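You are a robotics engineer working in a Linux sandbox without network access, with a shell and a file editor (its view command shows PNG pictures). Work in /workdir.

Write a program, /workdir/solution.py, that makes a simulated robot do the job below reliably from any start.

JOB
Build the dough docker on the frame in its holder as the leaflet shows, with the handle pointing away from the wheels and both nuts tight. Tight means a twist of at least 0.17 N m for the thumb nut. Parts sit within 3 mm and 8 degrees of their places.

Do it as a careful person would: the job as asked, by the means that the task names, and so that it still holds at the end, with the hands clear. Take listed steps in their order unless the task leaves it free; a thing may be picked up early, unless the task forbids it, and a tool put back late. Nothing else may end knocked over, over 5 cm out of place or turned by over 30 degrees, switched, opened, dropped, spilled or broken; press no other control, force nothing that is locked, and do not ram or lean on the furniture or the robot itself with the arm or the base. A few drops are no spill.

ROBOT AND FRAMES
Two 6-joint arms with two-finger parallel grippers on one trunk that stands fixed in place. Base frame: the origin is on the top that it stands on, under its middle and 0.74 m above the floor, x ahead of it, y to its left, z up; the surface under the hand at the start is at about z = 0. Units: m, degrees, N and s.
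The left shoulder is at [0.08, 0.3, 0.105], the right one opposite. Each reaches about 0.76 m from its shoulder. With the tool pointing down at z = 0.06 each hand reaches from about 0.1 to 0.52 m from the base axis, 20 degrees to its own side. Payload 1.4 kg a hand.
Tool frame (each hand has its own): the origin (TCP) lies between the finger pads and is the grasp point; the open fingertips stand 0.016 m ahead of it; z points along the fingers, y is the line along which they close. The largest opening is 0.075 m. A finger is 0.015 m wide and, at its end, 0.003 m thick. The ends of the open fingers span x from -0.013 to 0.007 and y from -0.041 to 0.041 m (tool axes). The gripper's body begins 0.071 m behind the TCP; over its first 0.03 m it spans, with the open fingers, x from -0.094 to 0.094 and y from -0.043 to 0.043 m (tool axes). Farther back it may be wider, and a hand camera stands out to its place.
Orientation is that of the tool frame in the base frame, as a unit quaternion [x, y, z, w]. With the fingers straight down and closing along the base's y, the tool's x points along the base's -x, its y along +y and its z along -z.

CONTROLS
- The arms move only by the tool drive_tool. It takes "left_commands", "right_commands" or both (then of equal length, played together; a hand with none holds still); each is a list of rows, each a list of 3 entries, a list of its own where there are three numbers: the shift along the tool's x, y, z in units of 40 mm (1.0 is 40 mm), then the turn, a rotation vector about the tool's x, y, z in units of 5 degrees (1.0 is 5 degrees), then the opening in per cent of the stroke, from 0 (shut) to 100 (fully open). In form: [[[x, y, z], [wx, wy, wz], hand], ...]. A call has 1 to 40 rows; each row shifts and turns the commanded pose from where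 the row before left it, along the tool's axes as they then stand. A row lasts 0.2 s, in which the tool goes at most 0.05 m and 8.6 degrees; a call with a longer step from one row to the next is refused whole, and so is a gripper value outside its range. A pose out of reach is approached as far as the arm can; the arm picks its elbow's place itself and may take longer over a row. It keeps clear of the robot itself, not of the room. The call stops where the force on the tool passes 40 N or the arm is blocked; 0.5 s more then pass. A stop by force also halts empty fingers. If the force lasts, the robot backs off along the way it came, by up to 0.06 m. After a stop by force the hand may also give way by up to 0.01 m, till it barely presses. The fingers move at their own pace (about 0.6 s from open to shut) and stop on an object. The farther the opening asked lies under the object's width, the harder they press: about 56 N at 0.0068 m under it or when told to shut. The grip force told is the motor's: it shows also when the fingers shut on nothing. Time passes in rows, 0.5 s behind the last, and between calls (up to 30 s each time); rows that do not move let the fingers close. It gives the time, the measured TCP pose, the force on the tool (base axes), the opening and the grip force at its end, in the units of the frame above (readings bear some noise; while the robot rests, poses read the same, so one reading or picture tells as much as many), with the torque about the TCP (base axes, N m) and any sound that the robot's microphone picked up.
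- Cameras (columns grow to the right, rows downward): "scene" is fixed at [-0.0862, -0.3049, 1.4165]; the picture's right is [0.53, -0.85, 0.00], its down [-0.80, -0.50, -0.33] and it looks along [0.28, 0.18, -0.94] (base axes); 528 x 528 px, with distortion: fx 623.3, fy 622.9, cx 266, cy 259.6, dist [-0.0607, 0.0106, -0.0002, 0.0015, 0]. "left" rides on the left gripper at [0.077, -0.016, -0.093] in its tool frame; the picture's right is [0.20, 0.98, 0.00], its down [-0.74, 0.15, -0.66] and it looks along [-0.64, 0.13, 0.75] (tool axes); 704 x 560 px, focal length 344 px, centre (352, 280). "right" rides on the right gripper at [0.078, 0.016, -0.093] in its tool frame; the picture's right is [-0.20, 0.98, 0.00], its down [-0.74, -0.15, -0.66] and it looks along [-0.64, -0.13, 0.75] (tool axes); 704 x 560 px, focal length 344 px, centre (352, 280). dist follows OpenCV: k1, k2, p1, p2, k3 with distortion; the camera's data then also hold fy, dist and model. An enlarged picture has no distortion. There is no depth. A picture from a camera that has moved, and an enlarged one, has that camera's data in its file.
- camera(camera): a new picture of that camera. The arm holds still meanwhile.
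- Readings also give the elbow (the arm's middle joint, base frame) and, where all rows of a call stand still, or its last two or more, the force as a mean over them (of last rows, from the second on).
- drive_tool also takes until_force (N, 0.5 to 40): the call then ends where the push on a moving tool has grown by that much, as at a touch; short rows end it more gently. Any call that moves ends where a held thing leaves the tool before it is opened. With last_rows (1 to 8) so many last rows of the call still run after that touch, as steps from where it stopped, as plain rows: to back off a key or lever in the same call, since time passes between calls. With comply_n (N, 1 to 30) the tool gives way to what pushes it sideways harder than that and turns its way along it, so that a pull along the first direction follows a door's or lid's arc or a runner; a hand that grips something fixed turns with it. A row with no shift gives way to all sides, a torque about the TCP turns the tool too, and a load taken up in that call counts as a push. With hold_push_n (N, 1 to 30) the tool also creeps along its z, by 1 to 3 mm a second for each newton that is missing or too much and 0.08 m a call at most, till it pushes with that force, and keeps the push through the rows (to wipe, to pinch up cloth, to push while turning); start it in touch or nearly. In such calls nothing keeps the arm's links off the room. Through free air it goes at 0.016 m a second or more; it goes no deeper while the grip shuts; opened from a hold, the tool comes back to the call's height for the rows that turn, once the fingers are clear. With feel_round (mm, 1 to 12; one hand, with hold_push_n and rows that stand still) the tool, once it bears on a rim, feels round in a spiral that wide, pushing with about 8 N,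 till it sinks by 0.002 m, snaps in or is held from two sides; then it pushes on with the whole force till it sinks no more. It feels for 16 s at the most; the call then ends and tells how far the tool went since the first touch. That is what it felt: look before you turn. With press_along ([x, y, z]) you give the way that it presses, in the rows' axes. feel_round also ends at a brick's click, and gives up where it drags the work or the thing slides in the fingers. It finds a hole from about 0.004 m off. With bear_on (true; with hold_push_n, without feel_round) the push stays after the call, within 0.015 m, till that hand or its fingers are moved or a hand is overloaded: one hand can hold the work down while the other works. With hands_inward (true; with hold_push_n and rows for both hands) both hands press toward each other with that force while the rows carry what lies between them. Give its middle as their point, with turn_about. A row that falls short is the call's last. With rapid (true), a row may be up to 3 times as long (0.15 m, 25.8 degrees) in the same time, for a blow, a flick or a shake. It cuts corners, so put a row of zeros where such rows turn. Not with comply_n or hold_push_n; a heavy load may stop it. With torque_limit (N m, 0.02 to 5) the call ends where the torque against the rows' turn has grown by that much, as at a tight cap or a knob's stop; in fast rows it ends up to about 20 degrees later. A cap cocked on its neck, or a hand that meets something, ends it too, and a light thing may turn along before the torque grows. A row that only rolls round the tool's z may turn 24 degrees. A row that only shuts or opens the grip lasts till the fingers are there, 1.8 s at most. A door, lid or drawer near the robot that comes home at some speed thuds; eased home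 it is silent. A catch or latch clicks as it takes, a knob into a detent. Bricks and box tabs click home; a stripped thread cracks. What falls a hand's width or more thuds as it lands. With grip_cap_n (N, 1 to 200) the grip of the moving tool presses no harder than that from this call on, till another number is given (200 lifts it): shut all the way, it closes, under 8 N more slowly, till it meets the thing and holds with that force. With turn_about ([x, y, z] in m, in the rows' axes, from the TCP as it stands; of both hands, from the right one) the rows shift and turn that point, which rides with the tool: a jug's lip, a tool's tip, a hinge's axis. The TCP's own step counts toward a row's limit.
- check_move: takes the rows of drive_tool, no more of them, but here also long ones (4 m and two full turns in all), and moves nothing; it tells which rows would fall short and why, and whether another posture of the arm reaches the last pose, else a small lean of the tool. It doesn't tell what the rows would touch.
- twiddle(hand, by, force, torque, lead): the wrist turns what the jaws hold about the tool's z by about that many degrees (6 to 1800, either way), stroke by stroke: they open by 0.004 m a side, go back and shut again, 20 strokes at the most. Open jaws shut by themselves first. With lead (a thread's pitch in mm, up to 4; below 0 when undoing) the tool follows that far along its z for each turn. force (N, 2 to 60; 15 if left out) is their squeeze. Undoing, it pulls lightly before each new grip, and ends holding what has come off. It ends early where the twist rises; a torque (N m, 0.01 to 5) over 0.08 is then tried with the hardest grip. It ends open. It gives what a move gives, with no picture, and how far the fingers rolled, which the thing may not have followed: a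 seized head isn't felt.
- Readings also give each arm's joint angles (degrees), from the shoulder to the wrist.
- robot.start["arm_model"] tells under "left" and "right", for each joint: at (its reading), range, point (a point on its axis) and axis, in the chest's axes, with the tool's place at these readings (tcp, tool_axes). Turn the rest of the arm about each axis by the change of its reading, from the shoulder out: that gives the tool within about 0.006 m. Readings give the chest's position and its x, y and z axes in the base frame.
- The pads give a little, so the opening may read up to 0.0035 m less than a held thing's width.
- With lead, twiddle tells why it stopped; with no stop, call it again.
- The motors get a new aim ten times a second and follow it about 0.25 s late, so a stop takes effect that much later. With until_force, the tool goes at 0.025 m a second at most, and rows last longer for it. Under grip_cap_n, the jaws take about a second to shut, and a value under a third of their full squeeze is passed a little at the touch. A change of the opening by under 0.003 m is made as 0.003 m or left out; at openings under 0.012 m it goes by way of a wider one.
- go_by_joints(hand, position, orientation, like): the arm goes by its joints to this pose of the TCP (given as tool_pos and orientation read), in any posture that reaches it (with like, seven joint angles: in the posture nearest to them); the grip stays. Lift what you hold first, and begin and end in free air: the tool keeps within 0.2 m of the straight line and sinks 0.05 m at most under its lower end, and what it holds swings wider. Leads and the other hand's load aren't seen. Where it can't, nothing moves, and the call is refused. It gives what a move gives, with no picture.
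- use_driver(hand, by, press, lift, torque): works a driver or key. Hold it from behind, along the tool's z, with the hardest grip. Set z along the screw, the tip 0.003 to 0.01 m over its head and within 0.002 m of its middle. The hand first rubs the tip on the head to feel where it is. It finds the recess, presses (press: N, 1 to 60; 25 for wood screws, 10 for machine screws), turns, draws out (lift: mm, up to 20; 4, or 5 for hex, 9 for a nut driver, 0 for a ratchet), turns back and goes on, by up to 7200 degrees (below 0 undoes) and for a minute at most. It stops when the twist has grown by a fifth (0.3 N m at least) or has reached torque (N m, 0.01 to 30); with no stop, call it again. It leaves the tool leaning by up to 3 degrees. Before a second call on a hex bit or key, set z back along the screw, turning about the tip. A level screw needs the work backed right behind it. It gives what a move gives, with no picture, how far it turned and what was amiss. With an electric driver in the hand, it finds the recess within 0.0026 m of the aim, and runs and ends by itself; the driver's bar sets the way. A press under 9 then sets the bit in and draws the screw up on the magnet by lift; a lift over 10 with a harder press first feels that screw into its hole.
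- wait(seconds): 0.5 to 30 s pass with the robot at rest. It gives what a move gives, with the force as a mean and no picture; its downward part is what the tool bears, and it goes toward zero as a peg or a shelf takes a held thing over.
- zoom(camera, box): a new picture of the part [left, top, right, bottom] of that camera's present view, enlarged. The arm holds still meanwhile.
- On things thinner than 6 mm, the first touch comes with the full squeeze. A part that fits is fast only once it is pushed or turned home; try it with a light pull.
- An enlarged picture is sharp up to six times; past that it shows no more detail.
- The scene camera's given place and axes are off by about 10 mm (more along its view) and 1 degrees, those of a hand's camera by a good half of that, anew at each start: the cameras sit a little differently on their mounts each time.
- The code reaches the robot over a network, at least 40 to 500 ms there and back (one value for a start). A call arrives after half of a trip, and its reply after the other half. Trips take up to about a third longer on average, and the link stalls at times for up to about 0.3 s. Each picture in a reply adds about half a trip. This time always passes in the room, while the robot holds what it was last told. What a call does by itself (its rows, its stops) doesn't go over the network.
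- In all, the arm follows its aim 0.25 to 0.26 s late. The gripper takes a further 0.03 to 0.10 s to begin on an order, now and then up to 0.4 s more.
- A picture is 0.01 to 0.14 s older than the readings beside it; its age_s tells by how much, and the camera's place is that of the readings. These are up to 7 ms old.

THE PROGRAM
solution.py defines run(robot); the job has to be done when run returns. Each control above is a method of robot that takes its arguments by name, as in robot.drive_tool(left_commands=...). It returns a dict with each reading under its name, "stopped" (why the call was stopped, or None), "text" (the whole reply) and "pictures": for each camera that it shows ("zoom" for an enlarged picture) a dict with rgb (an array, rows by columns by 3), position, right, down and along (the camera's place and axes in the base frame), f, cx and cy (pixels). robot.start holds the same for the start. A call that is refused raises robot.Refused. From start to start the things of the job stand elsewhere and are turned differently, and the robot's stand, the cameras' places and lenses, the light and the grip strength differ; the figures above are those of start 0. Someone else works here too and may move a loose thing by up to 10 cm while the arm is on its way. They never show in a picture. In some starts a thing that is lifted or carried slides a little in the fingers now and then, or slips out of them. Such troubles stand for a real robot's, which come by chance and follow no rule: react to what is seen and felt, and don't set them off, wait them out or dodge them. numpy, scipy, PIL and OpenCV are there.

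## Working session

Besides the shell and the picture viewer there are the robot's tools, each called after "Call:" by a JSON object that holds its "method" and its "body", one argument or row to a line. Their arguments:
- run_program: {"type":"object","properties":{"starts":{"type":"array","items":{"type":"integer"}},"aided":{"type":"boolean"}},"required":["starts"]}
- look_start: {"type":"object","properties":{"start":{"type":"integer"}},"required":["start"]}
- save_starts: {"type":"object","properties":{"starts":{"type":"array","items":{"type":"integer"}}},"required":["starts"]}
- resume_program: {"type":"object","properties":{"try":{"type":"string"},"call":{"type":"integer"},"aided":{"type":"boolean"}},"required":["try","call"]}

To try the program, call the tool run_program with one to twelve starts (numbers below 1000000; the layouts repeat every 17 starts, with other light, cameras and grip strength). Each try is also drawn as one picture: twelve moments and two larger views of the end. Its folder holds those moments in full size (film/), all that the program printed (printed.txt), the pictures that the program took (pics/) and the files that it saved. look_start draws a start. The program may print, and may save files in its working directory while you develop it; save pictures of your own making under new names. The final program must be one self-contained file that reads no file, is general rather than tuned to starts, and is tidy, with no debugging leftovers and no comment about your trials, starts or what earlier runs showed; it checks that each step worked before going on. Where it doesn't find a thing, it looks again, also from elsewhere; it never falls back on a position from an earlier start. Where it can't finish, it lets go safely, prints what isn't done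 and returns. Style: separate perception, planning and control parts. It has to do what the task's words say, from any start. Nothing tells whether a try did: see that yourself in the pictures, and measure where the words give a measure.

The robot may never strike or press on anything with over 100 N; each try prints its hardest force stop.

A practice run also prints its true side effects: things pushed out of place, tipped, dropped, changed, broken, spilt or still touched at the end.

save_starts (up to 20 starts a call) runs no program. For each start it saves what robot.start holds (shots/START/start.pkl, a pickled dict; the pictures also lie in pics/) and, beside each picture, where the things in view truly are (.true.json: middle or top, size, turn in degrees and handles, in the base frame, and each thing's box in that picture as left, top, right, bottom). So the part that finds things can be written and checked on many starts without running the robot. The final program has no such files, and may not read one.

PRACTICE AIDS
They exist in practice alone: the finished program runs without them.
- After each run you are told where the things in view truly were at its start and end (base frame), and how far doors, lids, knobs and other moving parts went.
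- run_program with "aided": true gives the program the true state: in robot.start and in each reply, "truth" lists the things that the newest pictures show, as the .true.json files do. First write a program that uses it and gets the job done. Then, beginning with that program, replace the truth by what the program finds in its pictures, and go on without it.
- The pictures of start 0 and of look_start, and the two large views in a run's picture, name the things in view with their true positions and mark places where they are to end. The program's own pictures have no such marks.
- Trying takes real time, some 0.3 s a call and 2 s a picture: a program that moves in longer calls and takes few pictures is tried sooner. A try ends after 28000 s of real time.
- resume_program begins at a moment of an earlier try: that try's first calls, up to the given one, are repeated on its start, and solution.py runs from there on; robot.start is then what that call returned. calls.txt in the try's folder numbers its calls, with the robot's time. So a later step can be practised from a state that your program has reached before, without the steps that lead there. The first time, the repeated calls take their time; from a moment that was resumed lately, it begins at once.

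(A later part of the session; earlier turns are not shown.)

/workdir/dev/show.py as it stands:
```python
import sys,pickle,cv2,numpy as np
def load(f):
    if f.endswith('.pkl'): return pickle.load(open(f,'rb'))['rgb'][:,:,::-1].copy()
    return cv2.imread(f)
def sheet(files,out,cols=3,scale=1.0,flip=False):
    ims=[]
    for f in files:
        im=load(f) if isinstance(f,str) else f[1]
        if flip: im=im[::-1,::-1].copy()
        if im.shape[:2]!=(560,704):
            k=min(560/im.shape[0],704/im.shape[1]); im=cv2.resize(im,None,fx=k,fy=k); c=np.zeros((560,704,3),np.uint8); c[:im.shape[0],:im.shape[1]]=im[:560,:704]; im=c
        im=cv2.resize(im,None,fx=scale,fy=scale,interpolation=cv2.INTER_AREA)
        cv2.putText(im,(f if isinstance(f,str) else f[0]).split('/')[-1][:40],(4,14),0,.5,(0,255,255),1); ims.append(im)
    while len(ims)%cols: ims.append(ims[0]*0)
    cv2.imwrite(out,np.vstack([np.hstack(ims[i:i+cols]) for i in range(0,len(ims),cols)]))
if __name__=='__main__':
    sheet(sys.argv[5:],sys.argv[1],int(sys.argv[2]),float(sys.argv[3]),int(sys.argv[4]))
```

View /tmp/a.png

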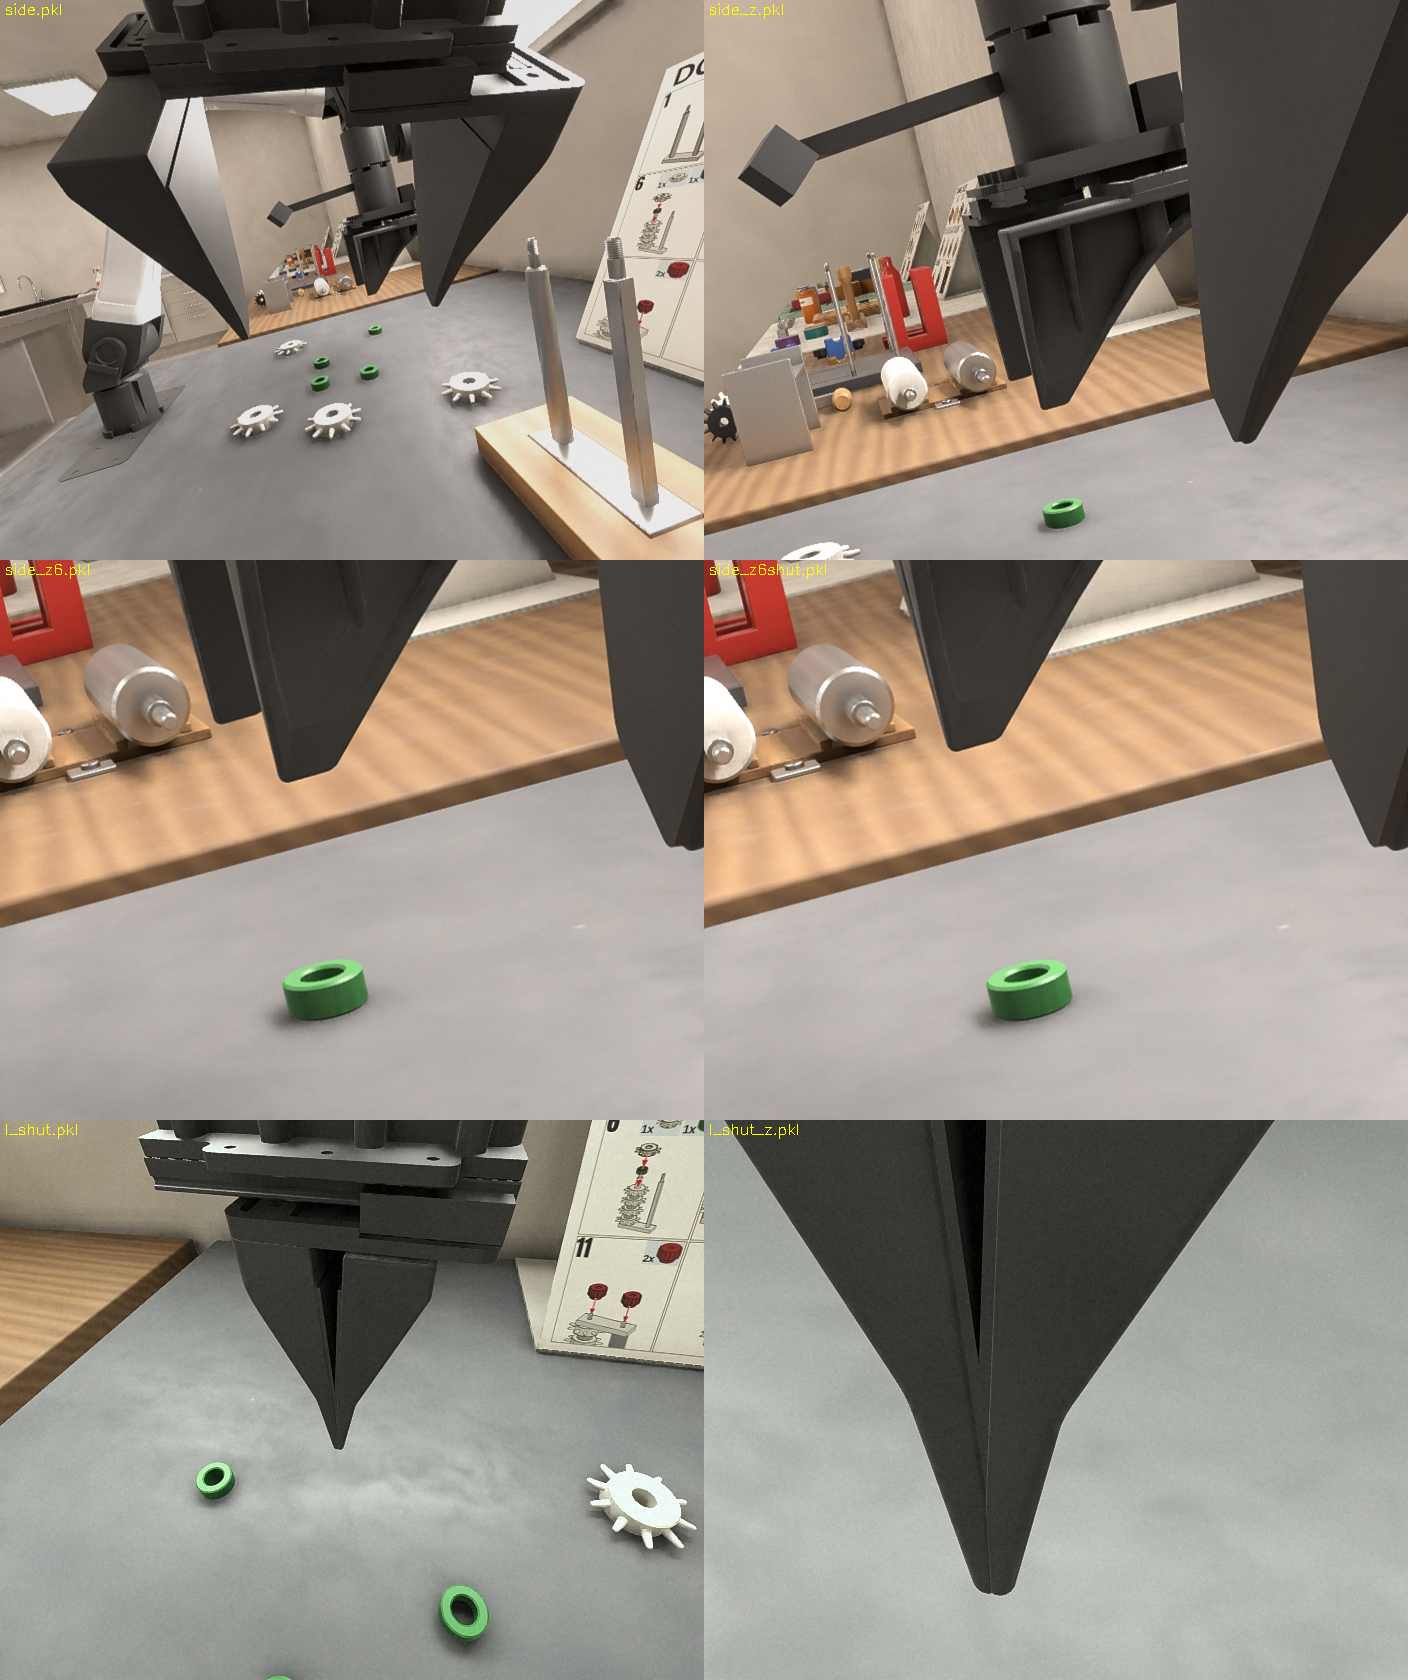

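View /tmp/b.png

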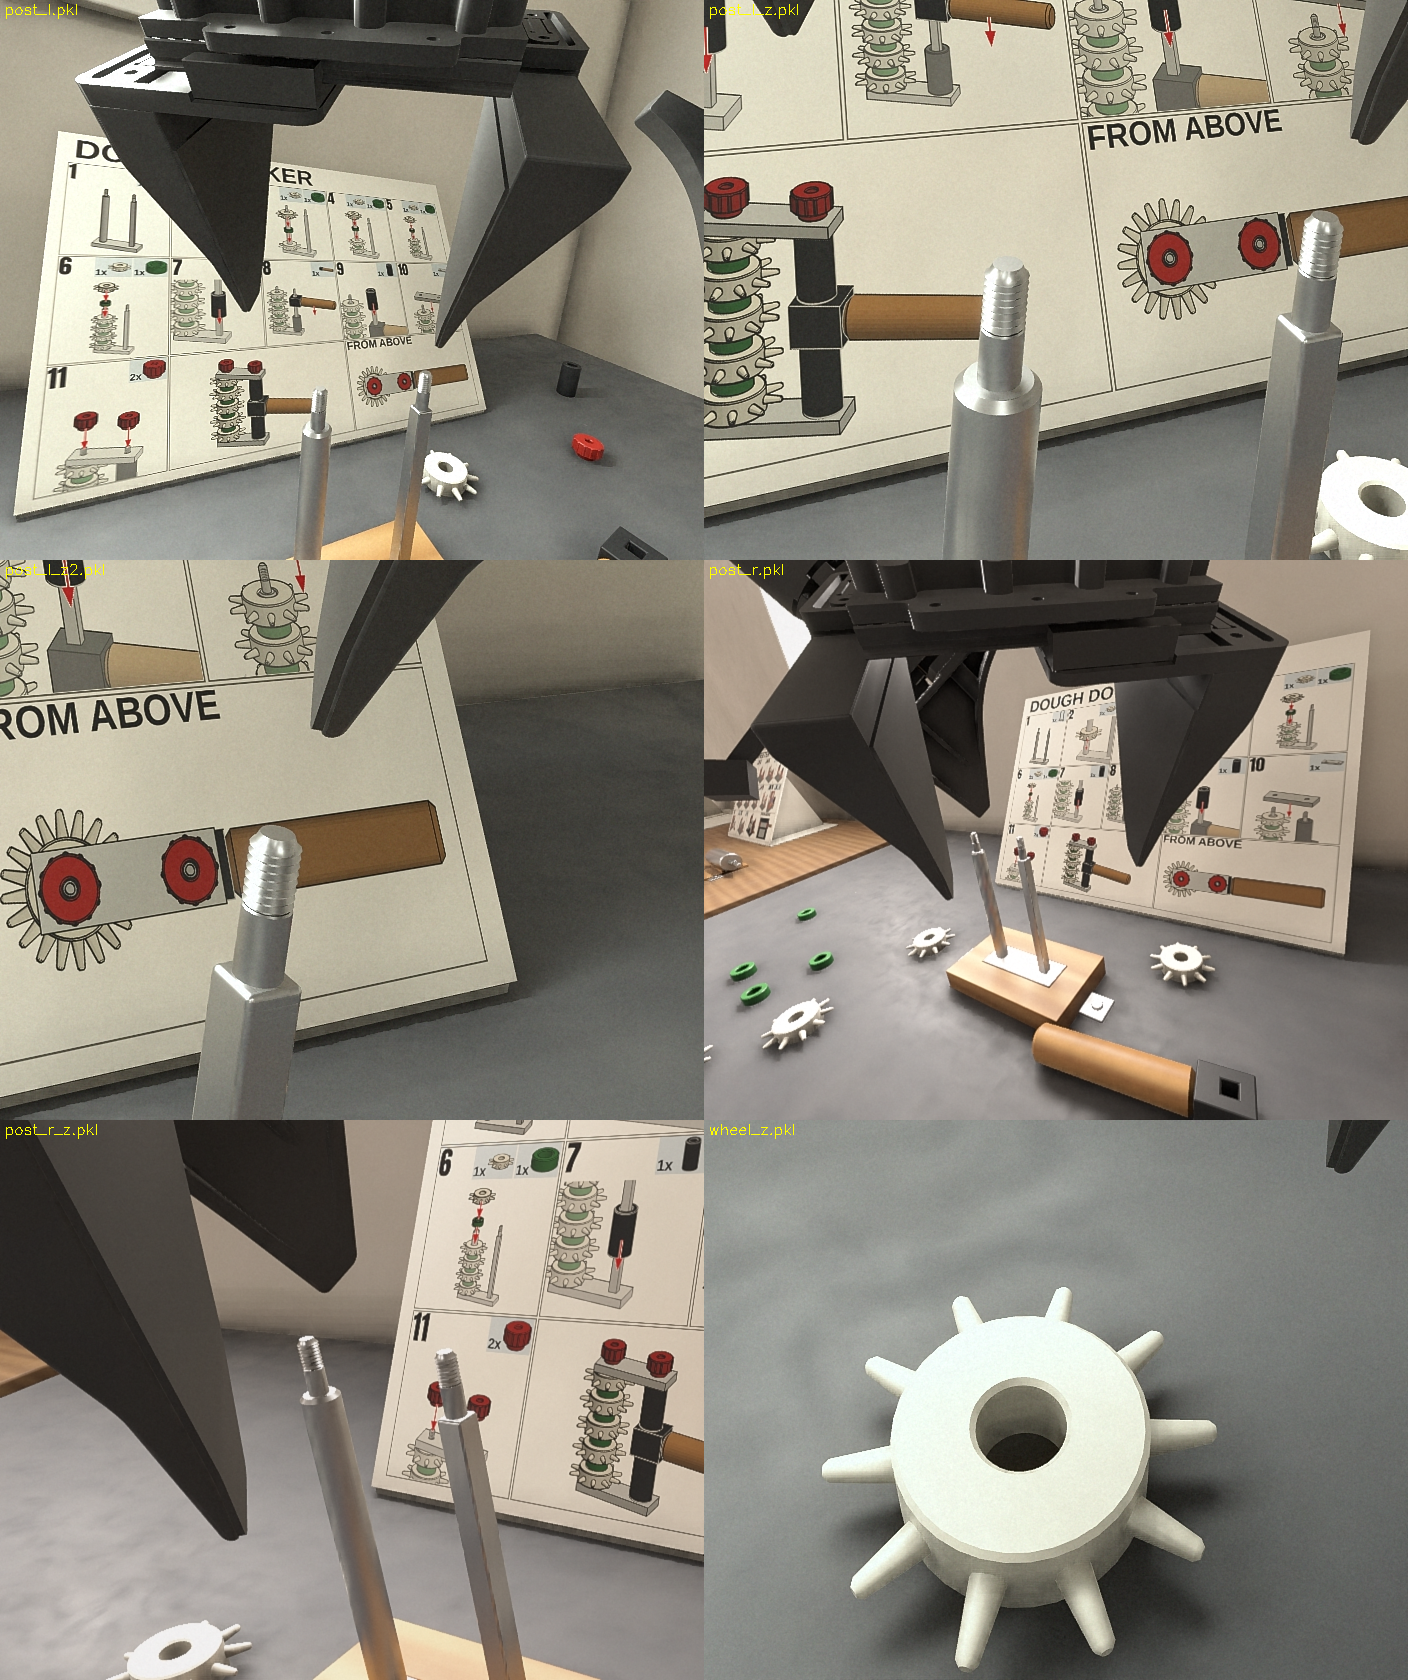

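View /tmp/c.png

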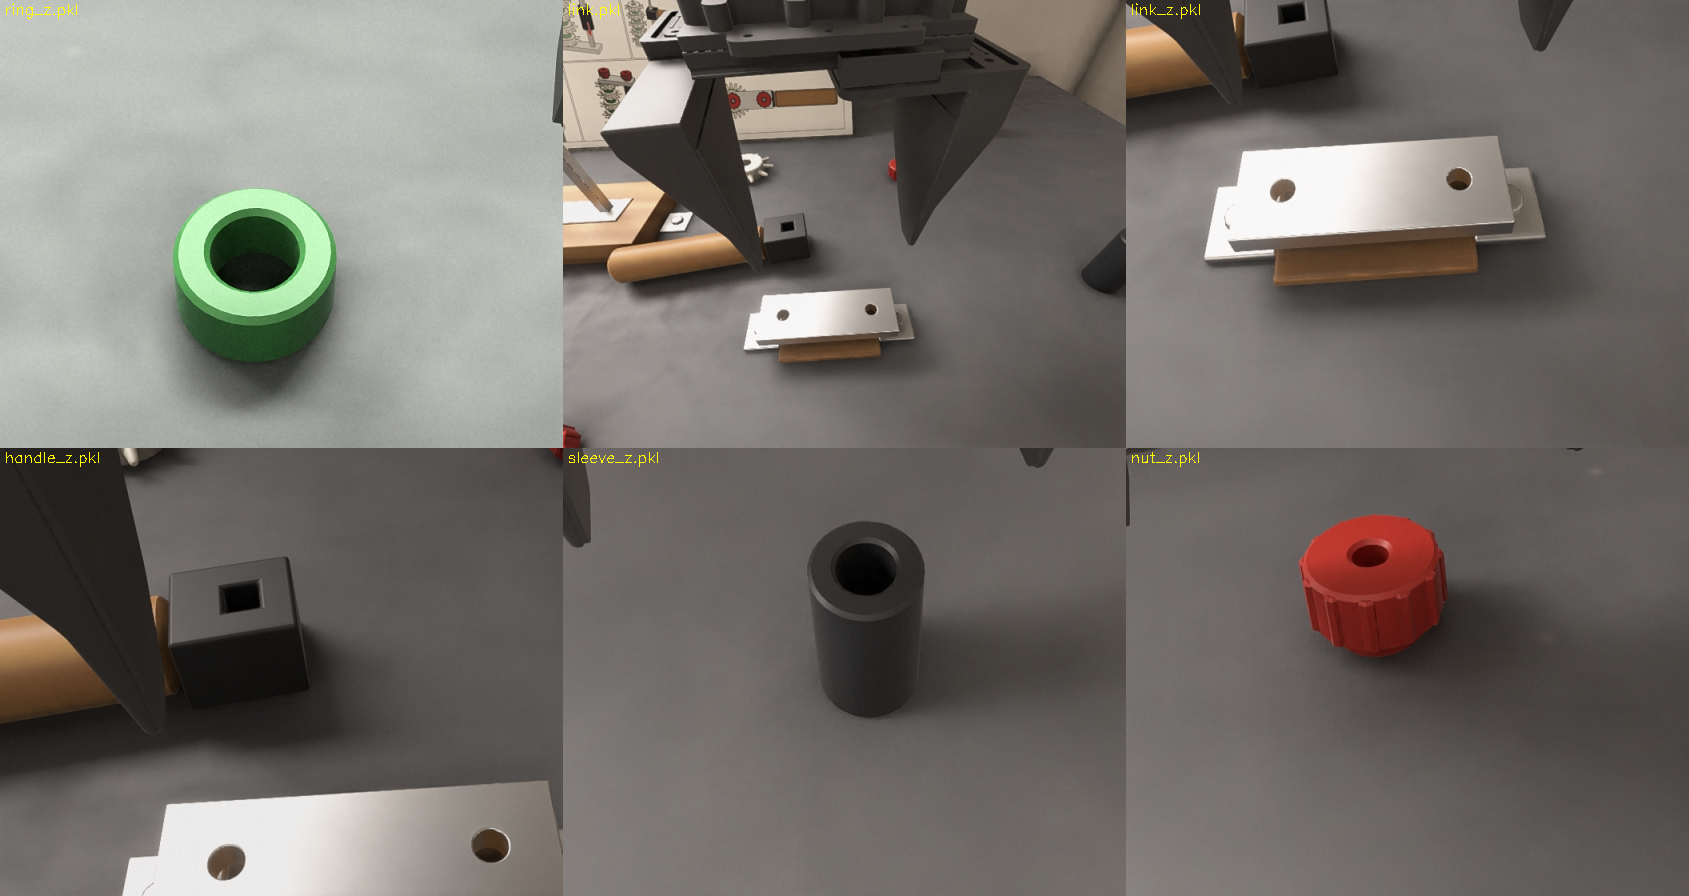

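Call:
{"method": "run_program", "body": {
  "starts": [17,34,51,68,85,102],
  "aided": true
}}

```text
start 17: the program ran to its end; ended at 47 s after 47 calls; force stops 0; side effects: none; picture: runs/006_start17/film.png
truly, at the start (base frame, m): docker wheel middle [0.524, -0.135, 0.007], turned 58.0 degrees; spacer ring middle [0.41, 0.391, 0.005], turned -180.0 degrees; spacer ring middle [0.305, 0.243, 0.005], turned 13.0 degrees; docker wheel middle [0.233, 0.193, 0.007], turned 3.0 degrees; spacer ring middle [0.366, 0.233, 0.005], turned -22.0 degrees; docker wheel middle [0.312, 0.147, 0.007], turned -101.0 degrees; spacer ring middle [0.312, 0.311, 0.005], turned 64.0 degrees; docker wheel middle [0.445, 0.131, 0.007], turned -150.0 degrees; long sleeve middle [0.366, -0.412, 0.021], turned -48.0 degrees; long sleeve middle [0.593, -0.406, 0.021], turned -81.0 degrees; docker handle middle [0.405, -0.136, 0.013], turned 98.0 degrees; top link middle [0.345, -0.22, 0.016], turned -90.0 degrees; thumb nut middle [0.501, -0.296, 0.009], turned 165.0 degrees; thumb nut middle [0.287, -0.088, 0.009], turned 102.0 degrees; docker frame middle [0.45, -0.01, 0.081], turned -90.0 degrees; leaflet middle [0.688, -0.044, 0.133], turned -90.0 degrees
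truly, at the end (base frame, m): docker wheel middle [0.524, -0.135, 0.007], turned 58.0 degrees; spacer ring middle [0.41, 0.391, 0.005], turned -180.0 degrees; spacer ring middle [0.305, 0.243, 0.005], turned 13.0 degrees; docker wheel middle [0.233, 0.193, 0.007], turned 3.0 degrees; spacer ring middle [0.366, 0.233, 0.005], turned -22.0 degrees; docker wheel middle [0.312, 0.147, 0.007], turned -101.0 degrees; spacer ring middle [0.312, 0.311, 0.005], turned 64.0 degrees; docker wheel middle [0.445, 0.131, 0.007], turned -150.0 degrees; long sleeve middle [0.366, -0.412, 0.021], turned -48.0 degrees; long sleeve middle [0.593, -0.406, 0.021], turned -81.0 degrees; docker handle middle [0.405, -0.136, 0.013], turned 98.0 degrees; top link middle [0.345, -0.22, 0.016], turned -90.0 degrees; thumb nut middle [0.501, -0.296, 0.009], turned 165.0 degrees; thumb nut middle [0.287, -0.088, 0.009], turned 102.0 degrees; docker frame middle [0.45, -0.01, 0.081], turned -90.0 degrees; leaflet middle [0.688, -0.044, 0.133], turned -90.0 degrees
moved right [ 1.6 -0.5 -1. ] [-0.1  0.5 -0.8]
moved right [-3.9 -3.7  1.1] [-0.1 -0.5 -0.1]
moved right [ 0.6  4.  -2.2] [-0.1  0.6  0.7]
moved left [ 0.4  0.8 -0.4] [0.  0.  0.3]
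moved left [ 1.2 -1.2  1.5] [-0.4 -0.3 -0.4]
moved left [-0.4 -0.2  2. ] [ 0.4  0.1 -0.2]
moved left [ 3.4 -0.8  2.5] [-0.2 -0.5  0.5]
moved left [-1.6 -1.5 -2.4] [-0.  -0.  -0.4]
moved right [1.5 1.8 4.2] [ 0.4 -0.6  0.5]
moved right [ 0.4 -1.8 -0.6] [-0.6  0.1 -0.1]
moved right [-0.2  1.4  2. ] [ 0.4 -0.4 -0.6]

start 34: the program ran to its end; ended at 40 s after 47 calls; force stops 0; side effects: none; picture: runs/006_start34/film.png
truly, at the start (base frame, m): docker wheel middle [0.524, -0.135, 0.007], turned 58.0 degrees; spacer ring middle [0.41, 0.391, 0.005], turned -180.0 degrees; docker wheel middle [0.266, 0.417, 0.007], turned 150.0 degrees; spacer ring middle [0.305, 0.243, 0.005], turned 13.0 degrees; spacer ring middle [0.366, 0.233, 0.005], turned -22.0 degrees; spacer ring middle [0.312, 0.311, 0.005], turned 64.0 degrees; docker wheel middle [0.445, 0.131, 0.007], turned -150.0 degrees; long sleeve middle [0.366, -0.412, 0.021], turned -48.0 degrees; long sleeve middle [0.593, -0.406, 0.021], turned -81.0 degrees; docker handle middle [0.405, -0.136, 0.013], turned 98.0 degrees; top link middle [0.345, -0.22, 0.016], turned -90.0 degrees; thumb nut middle [0.501, -0.296, 0.009], turned 165.0 degrees; thumb nut middle [0.287, -0.088, 0.009], turned 102.0 degrees; docker frame middle [0.45, -0.01, 0.081], turned -90.0 degrees; leaflet middle [0.688, -0.044, 0.133], turned -90.0 degrees
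truly, at the end (base frame, m): docker wheel middle [0.524, -0.135, 0.007], turned 58.0 degrees; spacer ring middle [0.41, 0.391, 0.005], turned -180.0 degrees; docker wheel middle [0.266, 0.417, 0.007], turned 150.0 degrees; spacer ring middle [0.305, 0.243, 0.005], turned 13.0 degrees; spacer ring middle [0.366, 0.233, 0.005], turned -22.0 degrees; spacer ring middle [0.312, 0.311, 0.005], turned 64.0 degrees; docker wheel middle [0.445, 0.131, 0.007], turned -150.0 degrees; long sleeve middle [0.366, -0.412, 0.021], turned -48.0 degrees; long sleeve middle [0.593, -0.406, 0.021], turned -81.0 degrees; docker handle middle [0.405, -0.136, 0.013], turned 98.0 degrees; top link middle [0.345, -0.22, 0.016], turned -90.0 degrees; thumb nut middle [0.501, -0.296, 0.009], turned 165.0 degrees; thumb nut middle [0.287, -0.088, 0.009], turned 102.0 degrees; docker frame middle [0.45, -0.01, 0.081], turned -90.0 degrees; leaflet middle [0.688, -0.044, 0.133], turned -90.0 degrees
moved right [ 0.3 -2.2 -1.4] [-0.2  0.7 -0.6]
moved right [-2.8 -0.5  0.4] [-0.2 -0.6 -0.1]
moved right [ 1.3  2.6 -2.2] [0.2 0.6 0.8]
moved left [ 1.6 -0.9 -0.5] [-0.1  0.2  0.3]
moved left [-4.7  2.   0. ] [-0.  -0.2 -0.5]
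moved left [ 1.3 -1.4  2.2] [ 0.6 -0.1 -0.3]
moved left [2.5 0.1 3.7] [-0.6 -0.3  0.9]
moved left [-0.6 -1.  -0.4] [ 0.4  0.2 -0.6]
moved right [1.4 1.9 2.7] [ 0.3 -0.9  0.2]
moved right [-3.6 -2.  -0.3] [-0.8  0.6 -0.2]
moved right [ 0.2 -2.   1.7] [ 0.6 -0.1 -0.4]

start 51: the program ran to its end; ended at 35 s after 47 calls; force stops 0; side effects: none; picture: runs/006_start51/film.png
truly, at the start (base frame, m): docker wheel middle [0.524, -0.135, 0.007], turned 58.0 degrees; spacer ring middle [0.41, 0.391, 0.005], turned -180.0 degrees; spacer ring middle [0.305, 0.243, 0.005], turned 13.0 degrees; docker wheel middle [0.233, 0.193, 0.007], turned 3.0 degrees; spacer ring middle [0.366, 0.233, 0.005], turned -22.0 degrees; docker wheel middle [0.312, 0.147, 0.007], turned -101.0 degrees; spacer ring middle [0.312, 0.311, 0.005], turned 64.0 degrees; docker wheel middle [0.445, 0.131, 0.007], turned -150.0 degrees; long sleeve middle [0.366, -0.412, 0.021], turned -48.0 degrees; long sleeve middle [0.593, -0.406, 0.021], turned -81.0 degrees; docker handle middle [0.405, -0.136, 0.013], turned 98.0 degrees; top link middle [0.345, -0.22, 0.016], turned -90.0 degrees; thumb nut middle [0.501, -0.296, 0.009], turned 165.0 degrees; thumb nut middle [0.287, -0.088, 0.009], turned 102.0 degrees; docker frame middle [0.45, -0.01, 0.081], turned -90.0 degrees; leaflet middle [0.688, -0.044, 0.133], turned -90.0 degrees
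truly, at the end (base frame, m): docker wheel middle [0.524, -0.135, 0.007], turned 58.0 degrees; spacer ring middle [0.41, 0.391, 0.005], turned -180.0 degrees; docker wheel middle [0.266, 0.417, 0.007], turned 150.0 degrees; spacer ring middle [0.305, 0.243, 0.005], turned 13.0 degrees; docker wheel middle [0.233, 0.193, 0.007], turned 3.0 degrees; spacer ring middle [0.366, 0.233, 0.005], turned -22.0 degrees; docker wheel middle [0.312, 0.147, 0.007], turned -101.0 degrees; spacer ring middle [0.312, 0.311, 0.005], turned 64.0 degrees; docker wheel middle [0.445, 0.131, 0.007], turned -150.0 degrees; long sleeve middle [0.366, -0.412, 0.021], turned -48.0 degrees; long sleeve middle [0.593, -0.406, 0.021], turned -81.0 degrees; docker handle middle [0.405, -0.136, 0.013], turned 98.0 degrees; top link middle [0.345, -0.22, 0.016], turned -90.0 degrees; thumb nut middle [0.501, -0.296, 0.009], turned 165.0 degrees; thumb nut middle [0.287, -0.088, 0.009], turned 102.0 degrees; docker frame middle [0.45, -0.01, 0.081], turned -90.0 degrees
moved right [0.5 0.7 0.6] [-0.2  0.6 -1.1]
moved right [-0.2 -3.2 -1.8] [ 0.2 -0.5  0.2]
moved right [-2.6  2.4  0. ] [-0.2  0.7  0.8]
moved left [-0.3 -2.  -0.9] [-0.1  0.3  0.4]
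moved left [-3.3  2.7  3. ] [-0.3 -0.5 -0.4]
moved left [3.2 0.4 4.5] [ 0.1 -0.5 -0.1]
moved left [ 2.  -0.6 -1.3] [-0.3 -0.4  0.6]
moved left [-0.9 -0.3  0.3] [ 0.   0.4 -0.5]
moved right [0.1 0.7 0.9] [ 0.6 -1.1 -0. ]
moved right [ 2.6 -0.8  0.8] [-0.6  0.1 -0.1]
moved right [-3.3 -0.5  8.4] [ 0.5 -0.4 -0.5]

start 68: the program ran to its end; ended at 35 s after 47 calls; force stops 0; side effects: none; picture: runs/006_start68/film.png
truly, at the start (base frame, m): docker wheel middle [0.524, -0.135, 0.007], turned 58.0 degrees; spacer ring middle [0.41, 0.391, 0.005], turned -180.0 degrees; docker wheel middle [0.266, 0.417, 0.007], turned 150.0 degrees; spacer ring middle [0.305, 0.243, 0.005], turned 13.0 degrees; docker wheel middle [0.233, 0.193, 0.007], turned 3.0 degrees; spacer ring middle [0.366, 0.233, 0.005], turned -22.0 degrees; docker wheel middle [0.312, 0.147, 0.007], turned -101.0 degrees; spacer ring middle [0.312, 0.311, 0.005], turned 64.0 degrees; docker wheel middle [0.445, 0.131, 0.007], turned -150.0 degrees; long sleeve middle [0.366, -0.412, 0.021], turned -48.0 degrees; long sleeve middle [0.593, -0.406, 0.021], turned -81.0 degrees; docker handle middle [0.405, -0.136, 0.013], turned 98.0 degrees; top link middle [0.345, -0.22, 0.016], turned -90.0 degrees; thumb nut middle [0.501, -0.296, 0.009], turned 165.0 degrees; thumb nut middle [0.287, -0.088, 0.009], turned 102.0 degrees; docker frame middle [0.45, -0.01, 0.081], turned -90.0 degrees
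truly, at the end (base frame, m): docker wheel middle [0.524, -0.135, 0.007], turned 58.0 degrees; spacer ring middle [0.41, 0.391, 0.005], turned -180.0 degrees; docker wheel middle [0.266, 0.417, 0.007], turned 150.0 degrees; spacer ring middle [0.305, 0.243, 0.005], turned 13.0 degrees; docker wheel middle [0.233, 0.193, 0.007], turned 3.0 degrees; spacer ring middle [0.366, 0.233, 0.005], turned -22.0 degrees; docker wheel middle [0.312, 0.147, 0.007], turned -101.0 degrees; spacer ring middle [0.312, 0.311, 0.005], turned 64.0 degrees; docker wheel middle [0.445, 0.131, 0.007], turned -150.0 degrees; long sleeve middle [0.366, -0.412, 0.021], turned -48.0 degrees; long sleeve middle [0.593, -0.406, 0.021], turned -81.0 degrees; docker handle middle [0.405, -0.136, 0.013], turned 98.0 degrees; top link middle [0.345, -0.22, 0.016], turned -90.0 degrees; thumb nut middle [0.501, -0.296, 0.009], turned 165.0 degrees; thumb nut middle [0.287, -0.088, 0.009], turned 102.0 degrees; docker frame middle [0.45, -0.01, 0.081], turned -90.0 degrees
moved right [-0.6 -1.  -1. ] [-0.2  0.5 -0.5]
moved right [-0.1 -0.8  2.3] [-0.1 -0.5 -0.1]
moved right [ 0.9  4.2 -3.9] [0.  0.3 1.6]
moved left [-0.3  1.5 -0.9] [0.2 0.1 0.3]
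moved left [-0.8 -0.5  1.9] [-0.1 -0.1 -0.2]
moved left [ 2.5 -1.8 -2.8] [ 0.1 -0.5 -0.4]
moved left [2.  0.  7.2] [-0.6 -0.3  0.8]
moved left [ 0.  -1.6 -0.7] [ 0.4  0.5 -0.5]
moved right [ 0.8 -0.4  6. ] [ 0.2 -1.   0.4]
moved right [-3.9 -1.3 -2.5] [-0.7  0.5 -0.2]
moved right [-2.2 -0.4  1.4] [ 0.7  0.7 -0.4]

start 85: the program ran to its end; ended at 50 s after 47 calls; force stops 0; side effects: none; picture: runs/006_start85/film.png
truly, at the start (base frame, m): docker wheel middle [0.524, -0.135, 0.007], turned 58.0 degrees; spacer ring middle [0.41, 0.391, 0.005], turned -180.0 degrees; docker wheel middle [0.266, 0.417, 0.007], turned 150.0 degrees; spacer ring middle [0.305, 0.243, 0.005], turned 13.0 degrees; docker wheel middle [0.233, 0.193, 0.007], turned 3.0 degrees; spacer ring middle [0.366, 0.233, 0.005], turned -22.0 degrees; docker wheel middle [0.312, 0.147, 0.007], turned -101.0 degrees; spacer ring middle [0.312, 0.311, 0.005], turned 64.0 degrees; docker wheel middle [0.445, 0.131, 0.007], turned -150.0 degrees; long sleeve middle [0.366, -0.412, 0.021], turned -48.0 degrees; long sleeve middle [0.593, -0.406, 0.021], turned -81.0 degrees; docker handle middle [0.405, -0.136, 0.013], turned 98.0 degrees; top link middle [0.345, -0.22, 0.016], turned -90.0 degrees; thumb nut middle [0.501, -0.296, 0.009], turned 165.0 degrees; thumb nut middle [0.287, -0.088, 0.009], turned 102.0 degrees; docker frame middle [0.45, -0.01, 0.081], turned -90.0 degrees
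truly, at the end (base frame, m): docker wheel middle [0.524, -0.135, 0.007], turned 58.0 degrees; spacer ring middle [0.41, 0.391, 0.005], turned -180.0 degrees; docker wheel middle [0.266, 0.417, 0.007], turned 150.0 degrees; spacer ring middle [0.305, 0.243, 0.005], turned 13.0 degrees; docker wheel middle [0.233, 0.193, 0.007], turned 3.0 degrees; spacer ring middle [0.366, 0.233, 0.005], turned -22.0 degrees; docker wheel middle [0.312, 0.147, 0.007], turned -101.0 degrees; spacer ring middle [0.312, 0.311, 0.005], turned 64.0 degrees; docker wheel middle [0.445, 0.131, 0.007], turned -150.0 degrees; long sleeve middle [0.366, -0.412, 0.021], turned -48.0 degrees; long sleeve middle [0.593, -0.406, 0.021], turned -81.0 degrees; docker handle middle [0.405, -0.136, 0.013], turned 98.0 degrees; top link middle [0.345, -0.22, 0.016], turned -90.0 degrees; thumb nut middle [0.501, -0.296, 0.009], turned 165.0 degrees; thumb nut middle [0.287, -0.088, 0.009], turned 102.0 degrees; docker frame middle [0.45, -0.01, 0.081], turned -90.0 degrees
moved right [-0.9 -2.2 -0.4] [-0.3  0.7 -0.7]
moved right [-1.4 -0.1  0.9] [-0.2 -0.3 -0.3]
moved right [ 1.   2.5 -0.5] [0.6 0.  0.8]
moved left [ 1.2  2.  -0.6] [-0.1  0.2  0.5]
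moved left [-0.4  2.9  2.3] [-0.  -0.2  0.2]
moved left [ 2.9 -2.9  0.1] [-0.  -0.4 -0.4]
moved left [-0.9  2.   3.5] [-0.2 -0.1  0.4]
moved left [ 2.1 -1.1  0.4] [-0.  -0.3 -0.4]
moved right [1.9 1.  4.1] [ 0.4 -0.8  0.4]
moved right [-1.9 -1.5 -0.9] [-0.7  0.5 -0.2]
moved right [-0.7  0.   2.4] [ 0.6  0.1 -0.3]

start 102: the program ran to its end; ended at 41 s after 47 calls; force stops 0; side effects: none; picture: runs/006_start102/film.png
truly, at the start (base frame, m): docker wheel middle [0.524, -0.135, 0.007], turned 58.0 degrees; spacer ring middle [0.41, 0.391, 0.005], turned -180.0 degrees; docker wheel middle [0.266, 0.417, 0.007], turned 150.0 degrees; spacer ring middle [0.305, 0.243, 0.005], turned 13.0 degrees; docker wheel middle [0.233, 0.193, 0.007], turned 3.0 degrees; spacer ring middle [0.366, 0.233, 0.005], turned -22.0 degrees; docker wheel middle [0.312, 0.147, 0.007], turned -101.0 degrees; spacer ring middle [0.312, 0.311, 0.005], turned 64.0 degrees; docker wheel middle [0.445, 0.131, 0.007], turned -150.0 degrees; long sleeve middle [0.366, -0.412, 0.021], turned -48.0 degrees; long sleeve middle [0.593, -0.406, 0.021], turned -81.0 degrees; docker handle middle [0.405, -0.136, 0.013], turned 98.0 degrees; top link middle [0.345, -0.22, 0.016], turned -90.0 degrees; thumb nut middle [0.501, -0.296, 0.009], turned 165.0 degrees; thumb nut middle [0.287, -0.088, 0.009], turned 102.0 degrees; docker frame middle [0.45, -0.01, 0.081], turned -90.0 degrees
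truly, at the end (base frame, m): docker wheel middle [0.524, -0.135, 0.007], turned 58.0 degrees; spacer ring middle [0.41, 0.391, 0.005], turned -180.0 degrees; docker wheel middle [0.266, 0.417, 0.007], turned 150.0 degrees; spacer ring middle [0.305, 0.243, 0.005], turned 13.0 degrees; docker wheel middle [0.233, 0.193, 0.007], turned 3.0 degrees; spacer ring middle [0.366, 0.233, 0.005], turned -22.0 degrees; docker wheel middle [0.312, 0.147, 0.007], turned -101.0 degrees; spacer ring middle [0.312, 0.311, 0.005], turned 64.0 degrees; docker wheel middle [0.445, 0.131, 0.007], turned -150.0 degrees; long sleeve middle [0.366, -0.412, 0.021], turned -48.0 degrees; long sleeve middle [0.593, -0.406, 0.021], turned -81.0 degrees; docker handle middle [0.405, -0.136, 0.013], turned 98.0 degrees; top link middle [0.345, -0.22, 0.016], turned -90.0 degrees; thumb nut middle [0.501, -0.296, 0.009], turned 165.0 degrees; thumb nut middle [0.287, -0.088, 0.009], turned 102.0 degrees; docker frame middle [0.45, -0.01, 0.081], turned -90.0 degrees
moved right [-3.2 -4.3 -1.9] [-0.2  1.  -0.9]
moved right [1.9 0.3 1.5] [-0.1 -1.  -0.1]
moved right [-0.8  3.4 -2.1] [-0.2  0.9  0.7]
moved left [ 0.7  1.4 -1.1] [0.1 0.9 0.4]
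moved left [-2.6  2.8  1.2] [-0.  -0.4 -0. ]
moved left [ 1.6 -5.7  1.8] [ 0.2 -0.  -0.2]
moved left [1.2 3.2 3. ] [-0.4 -0.3  0.2]
moved left [ 1.2 -3.8  0.7] [ 0.4  0.3 -0.5]
moved right [1.4 2.1 2.6] [ 0.4 -0.9 -0.1]
moved right [-0.1 -1.5 -1.9] [-0.6  0.5 -0.1]
moved right [-4.1 -1.8  4.6] [ 0.4  0.1 -0.5]
```

```bash
cd /workdir; for d in runs/*; do echo $d $(stat -c %y $d/solution.py | cut -c12-19) $(stat -c %y $d/printed.txt| cut -c12-19); done; df -h . | tail -1; du -sh runs/*|tail -2; python3 dev/show.py /tmp/a.png 3 .7 1 $(ls runs/*{17,34,51,68,85,102}/post_l.pkl) $(ls runs/*{17,34,51,68,85,102}/link.pkl)
```

```text
runs/002_start0 22:21:17 22:21:19
runs/003_start0 23:34:14 23:34:51
runs/004_start0 23:36:36 23:36:37
runs/005_start0 23:37:29 23:38:34
runs/006_start102 23:40:44 23:42:36
runs/006_start17 23:41:31 23:43:24
runs/006_start34 23:40:43 23:42:34
runs/006_start51 23:41:29 23:43:05
runs/006_start68 23:40:48 23:42:28
runs/006_start85 23:40:51 23:42:56
/dev/vda        252G  1.8G   80G   3% /
44M	runs/006_start68
41M	runs/006_start85
```

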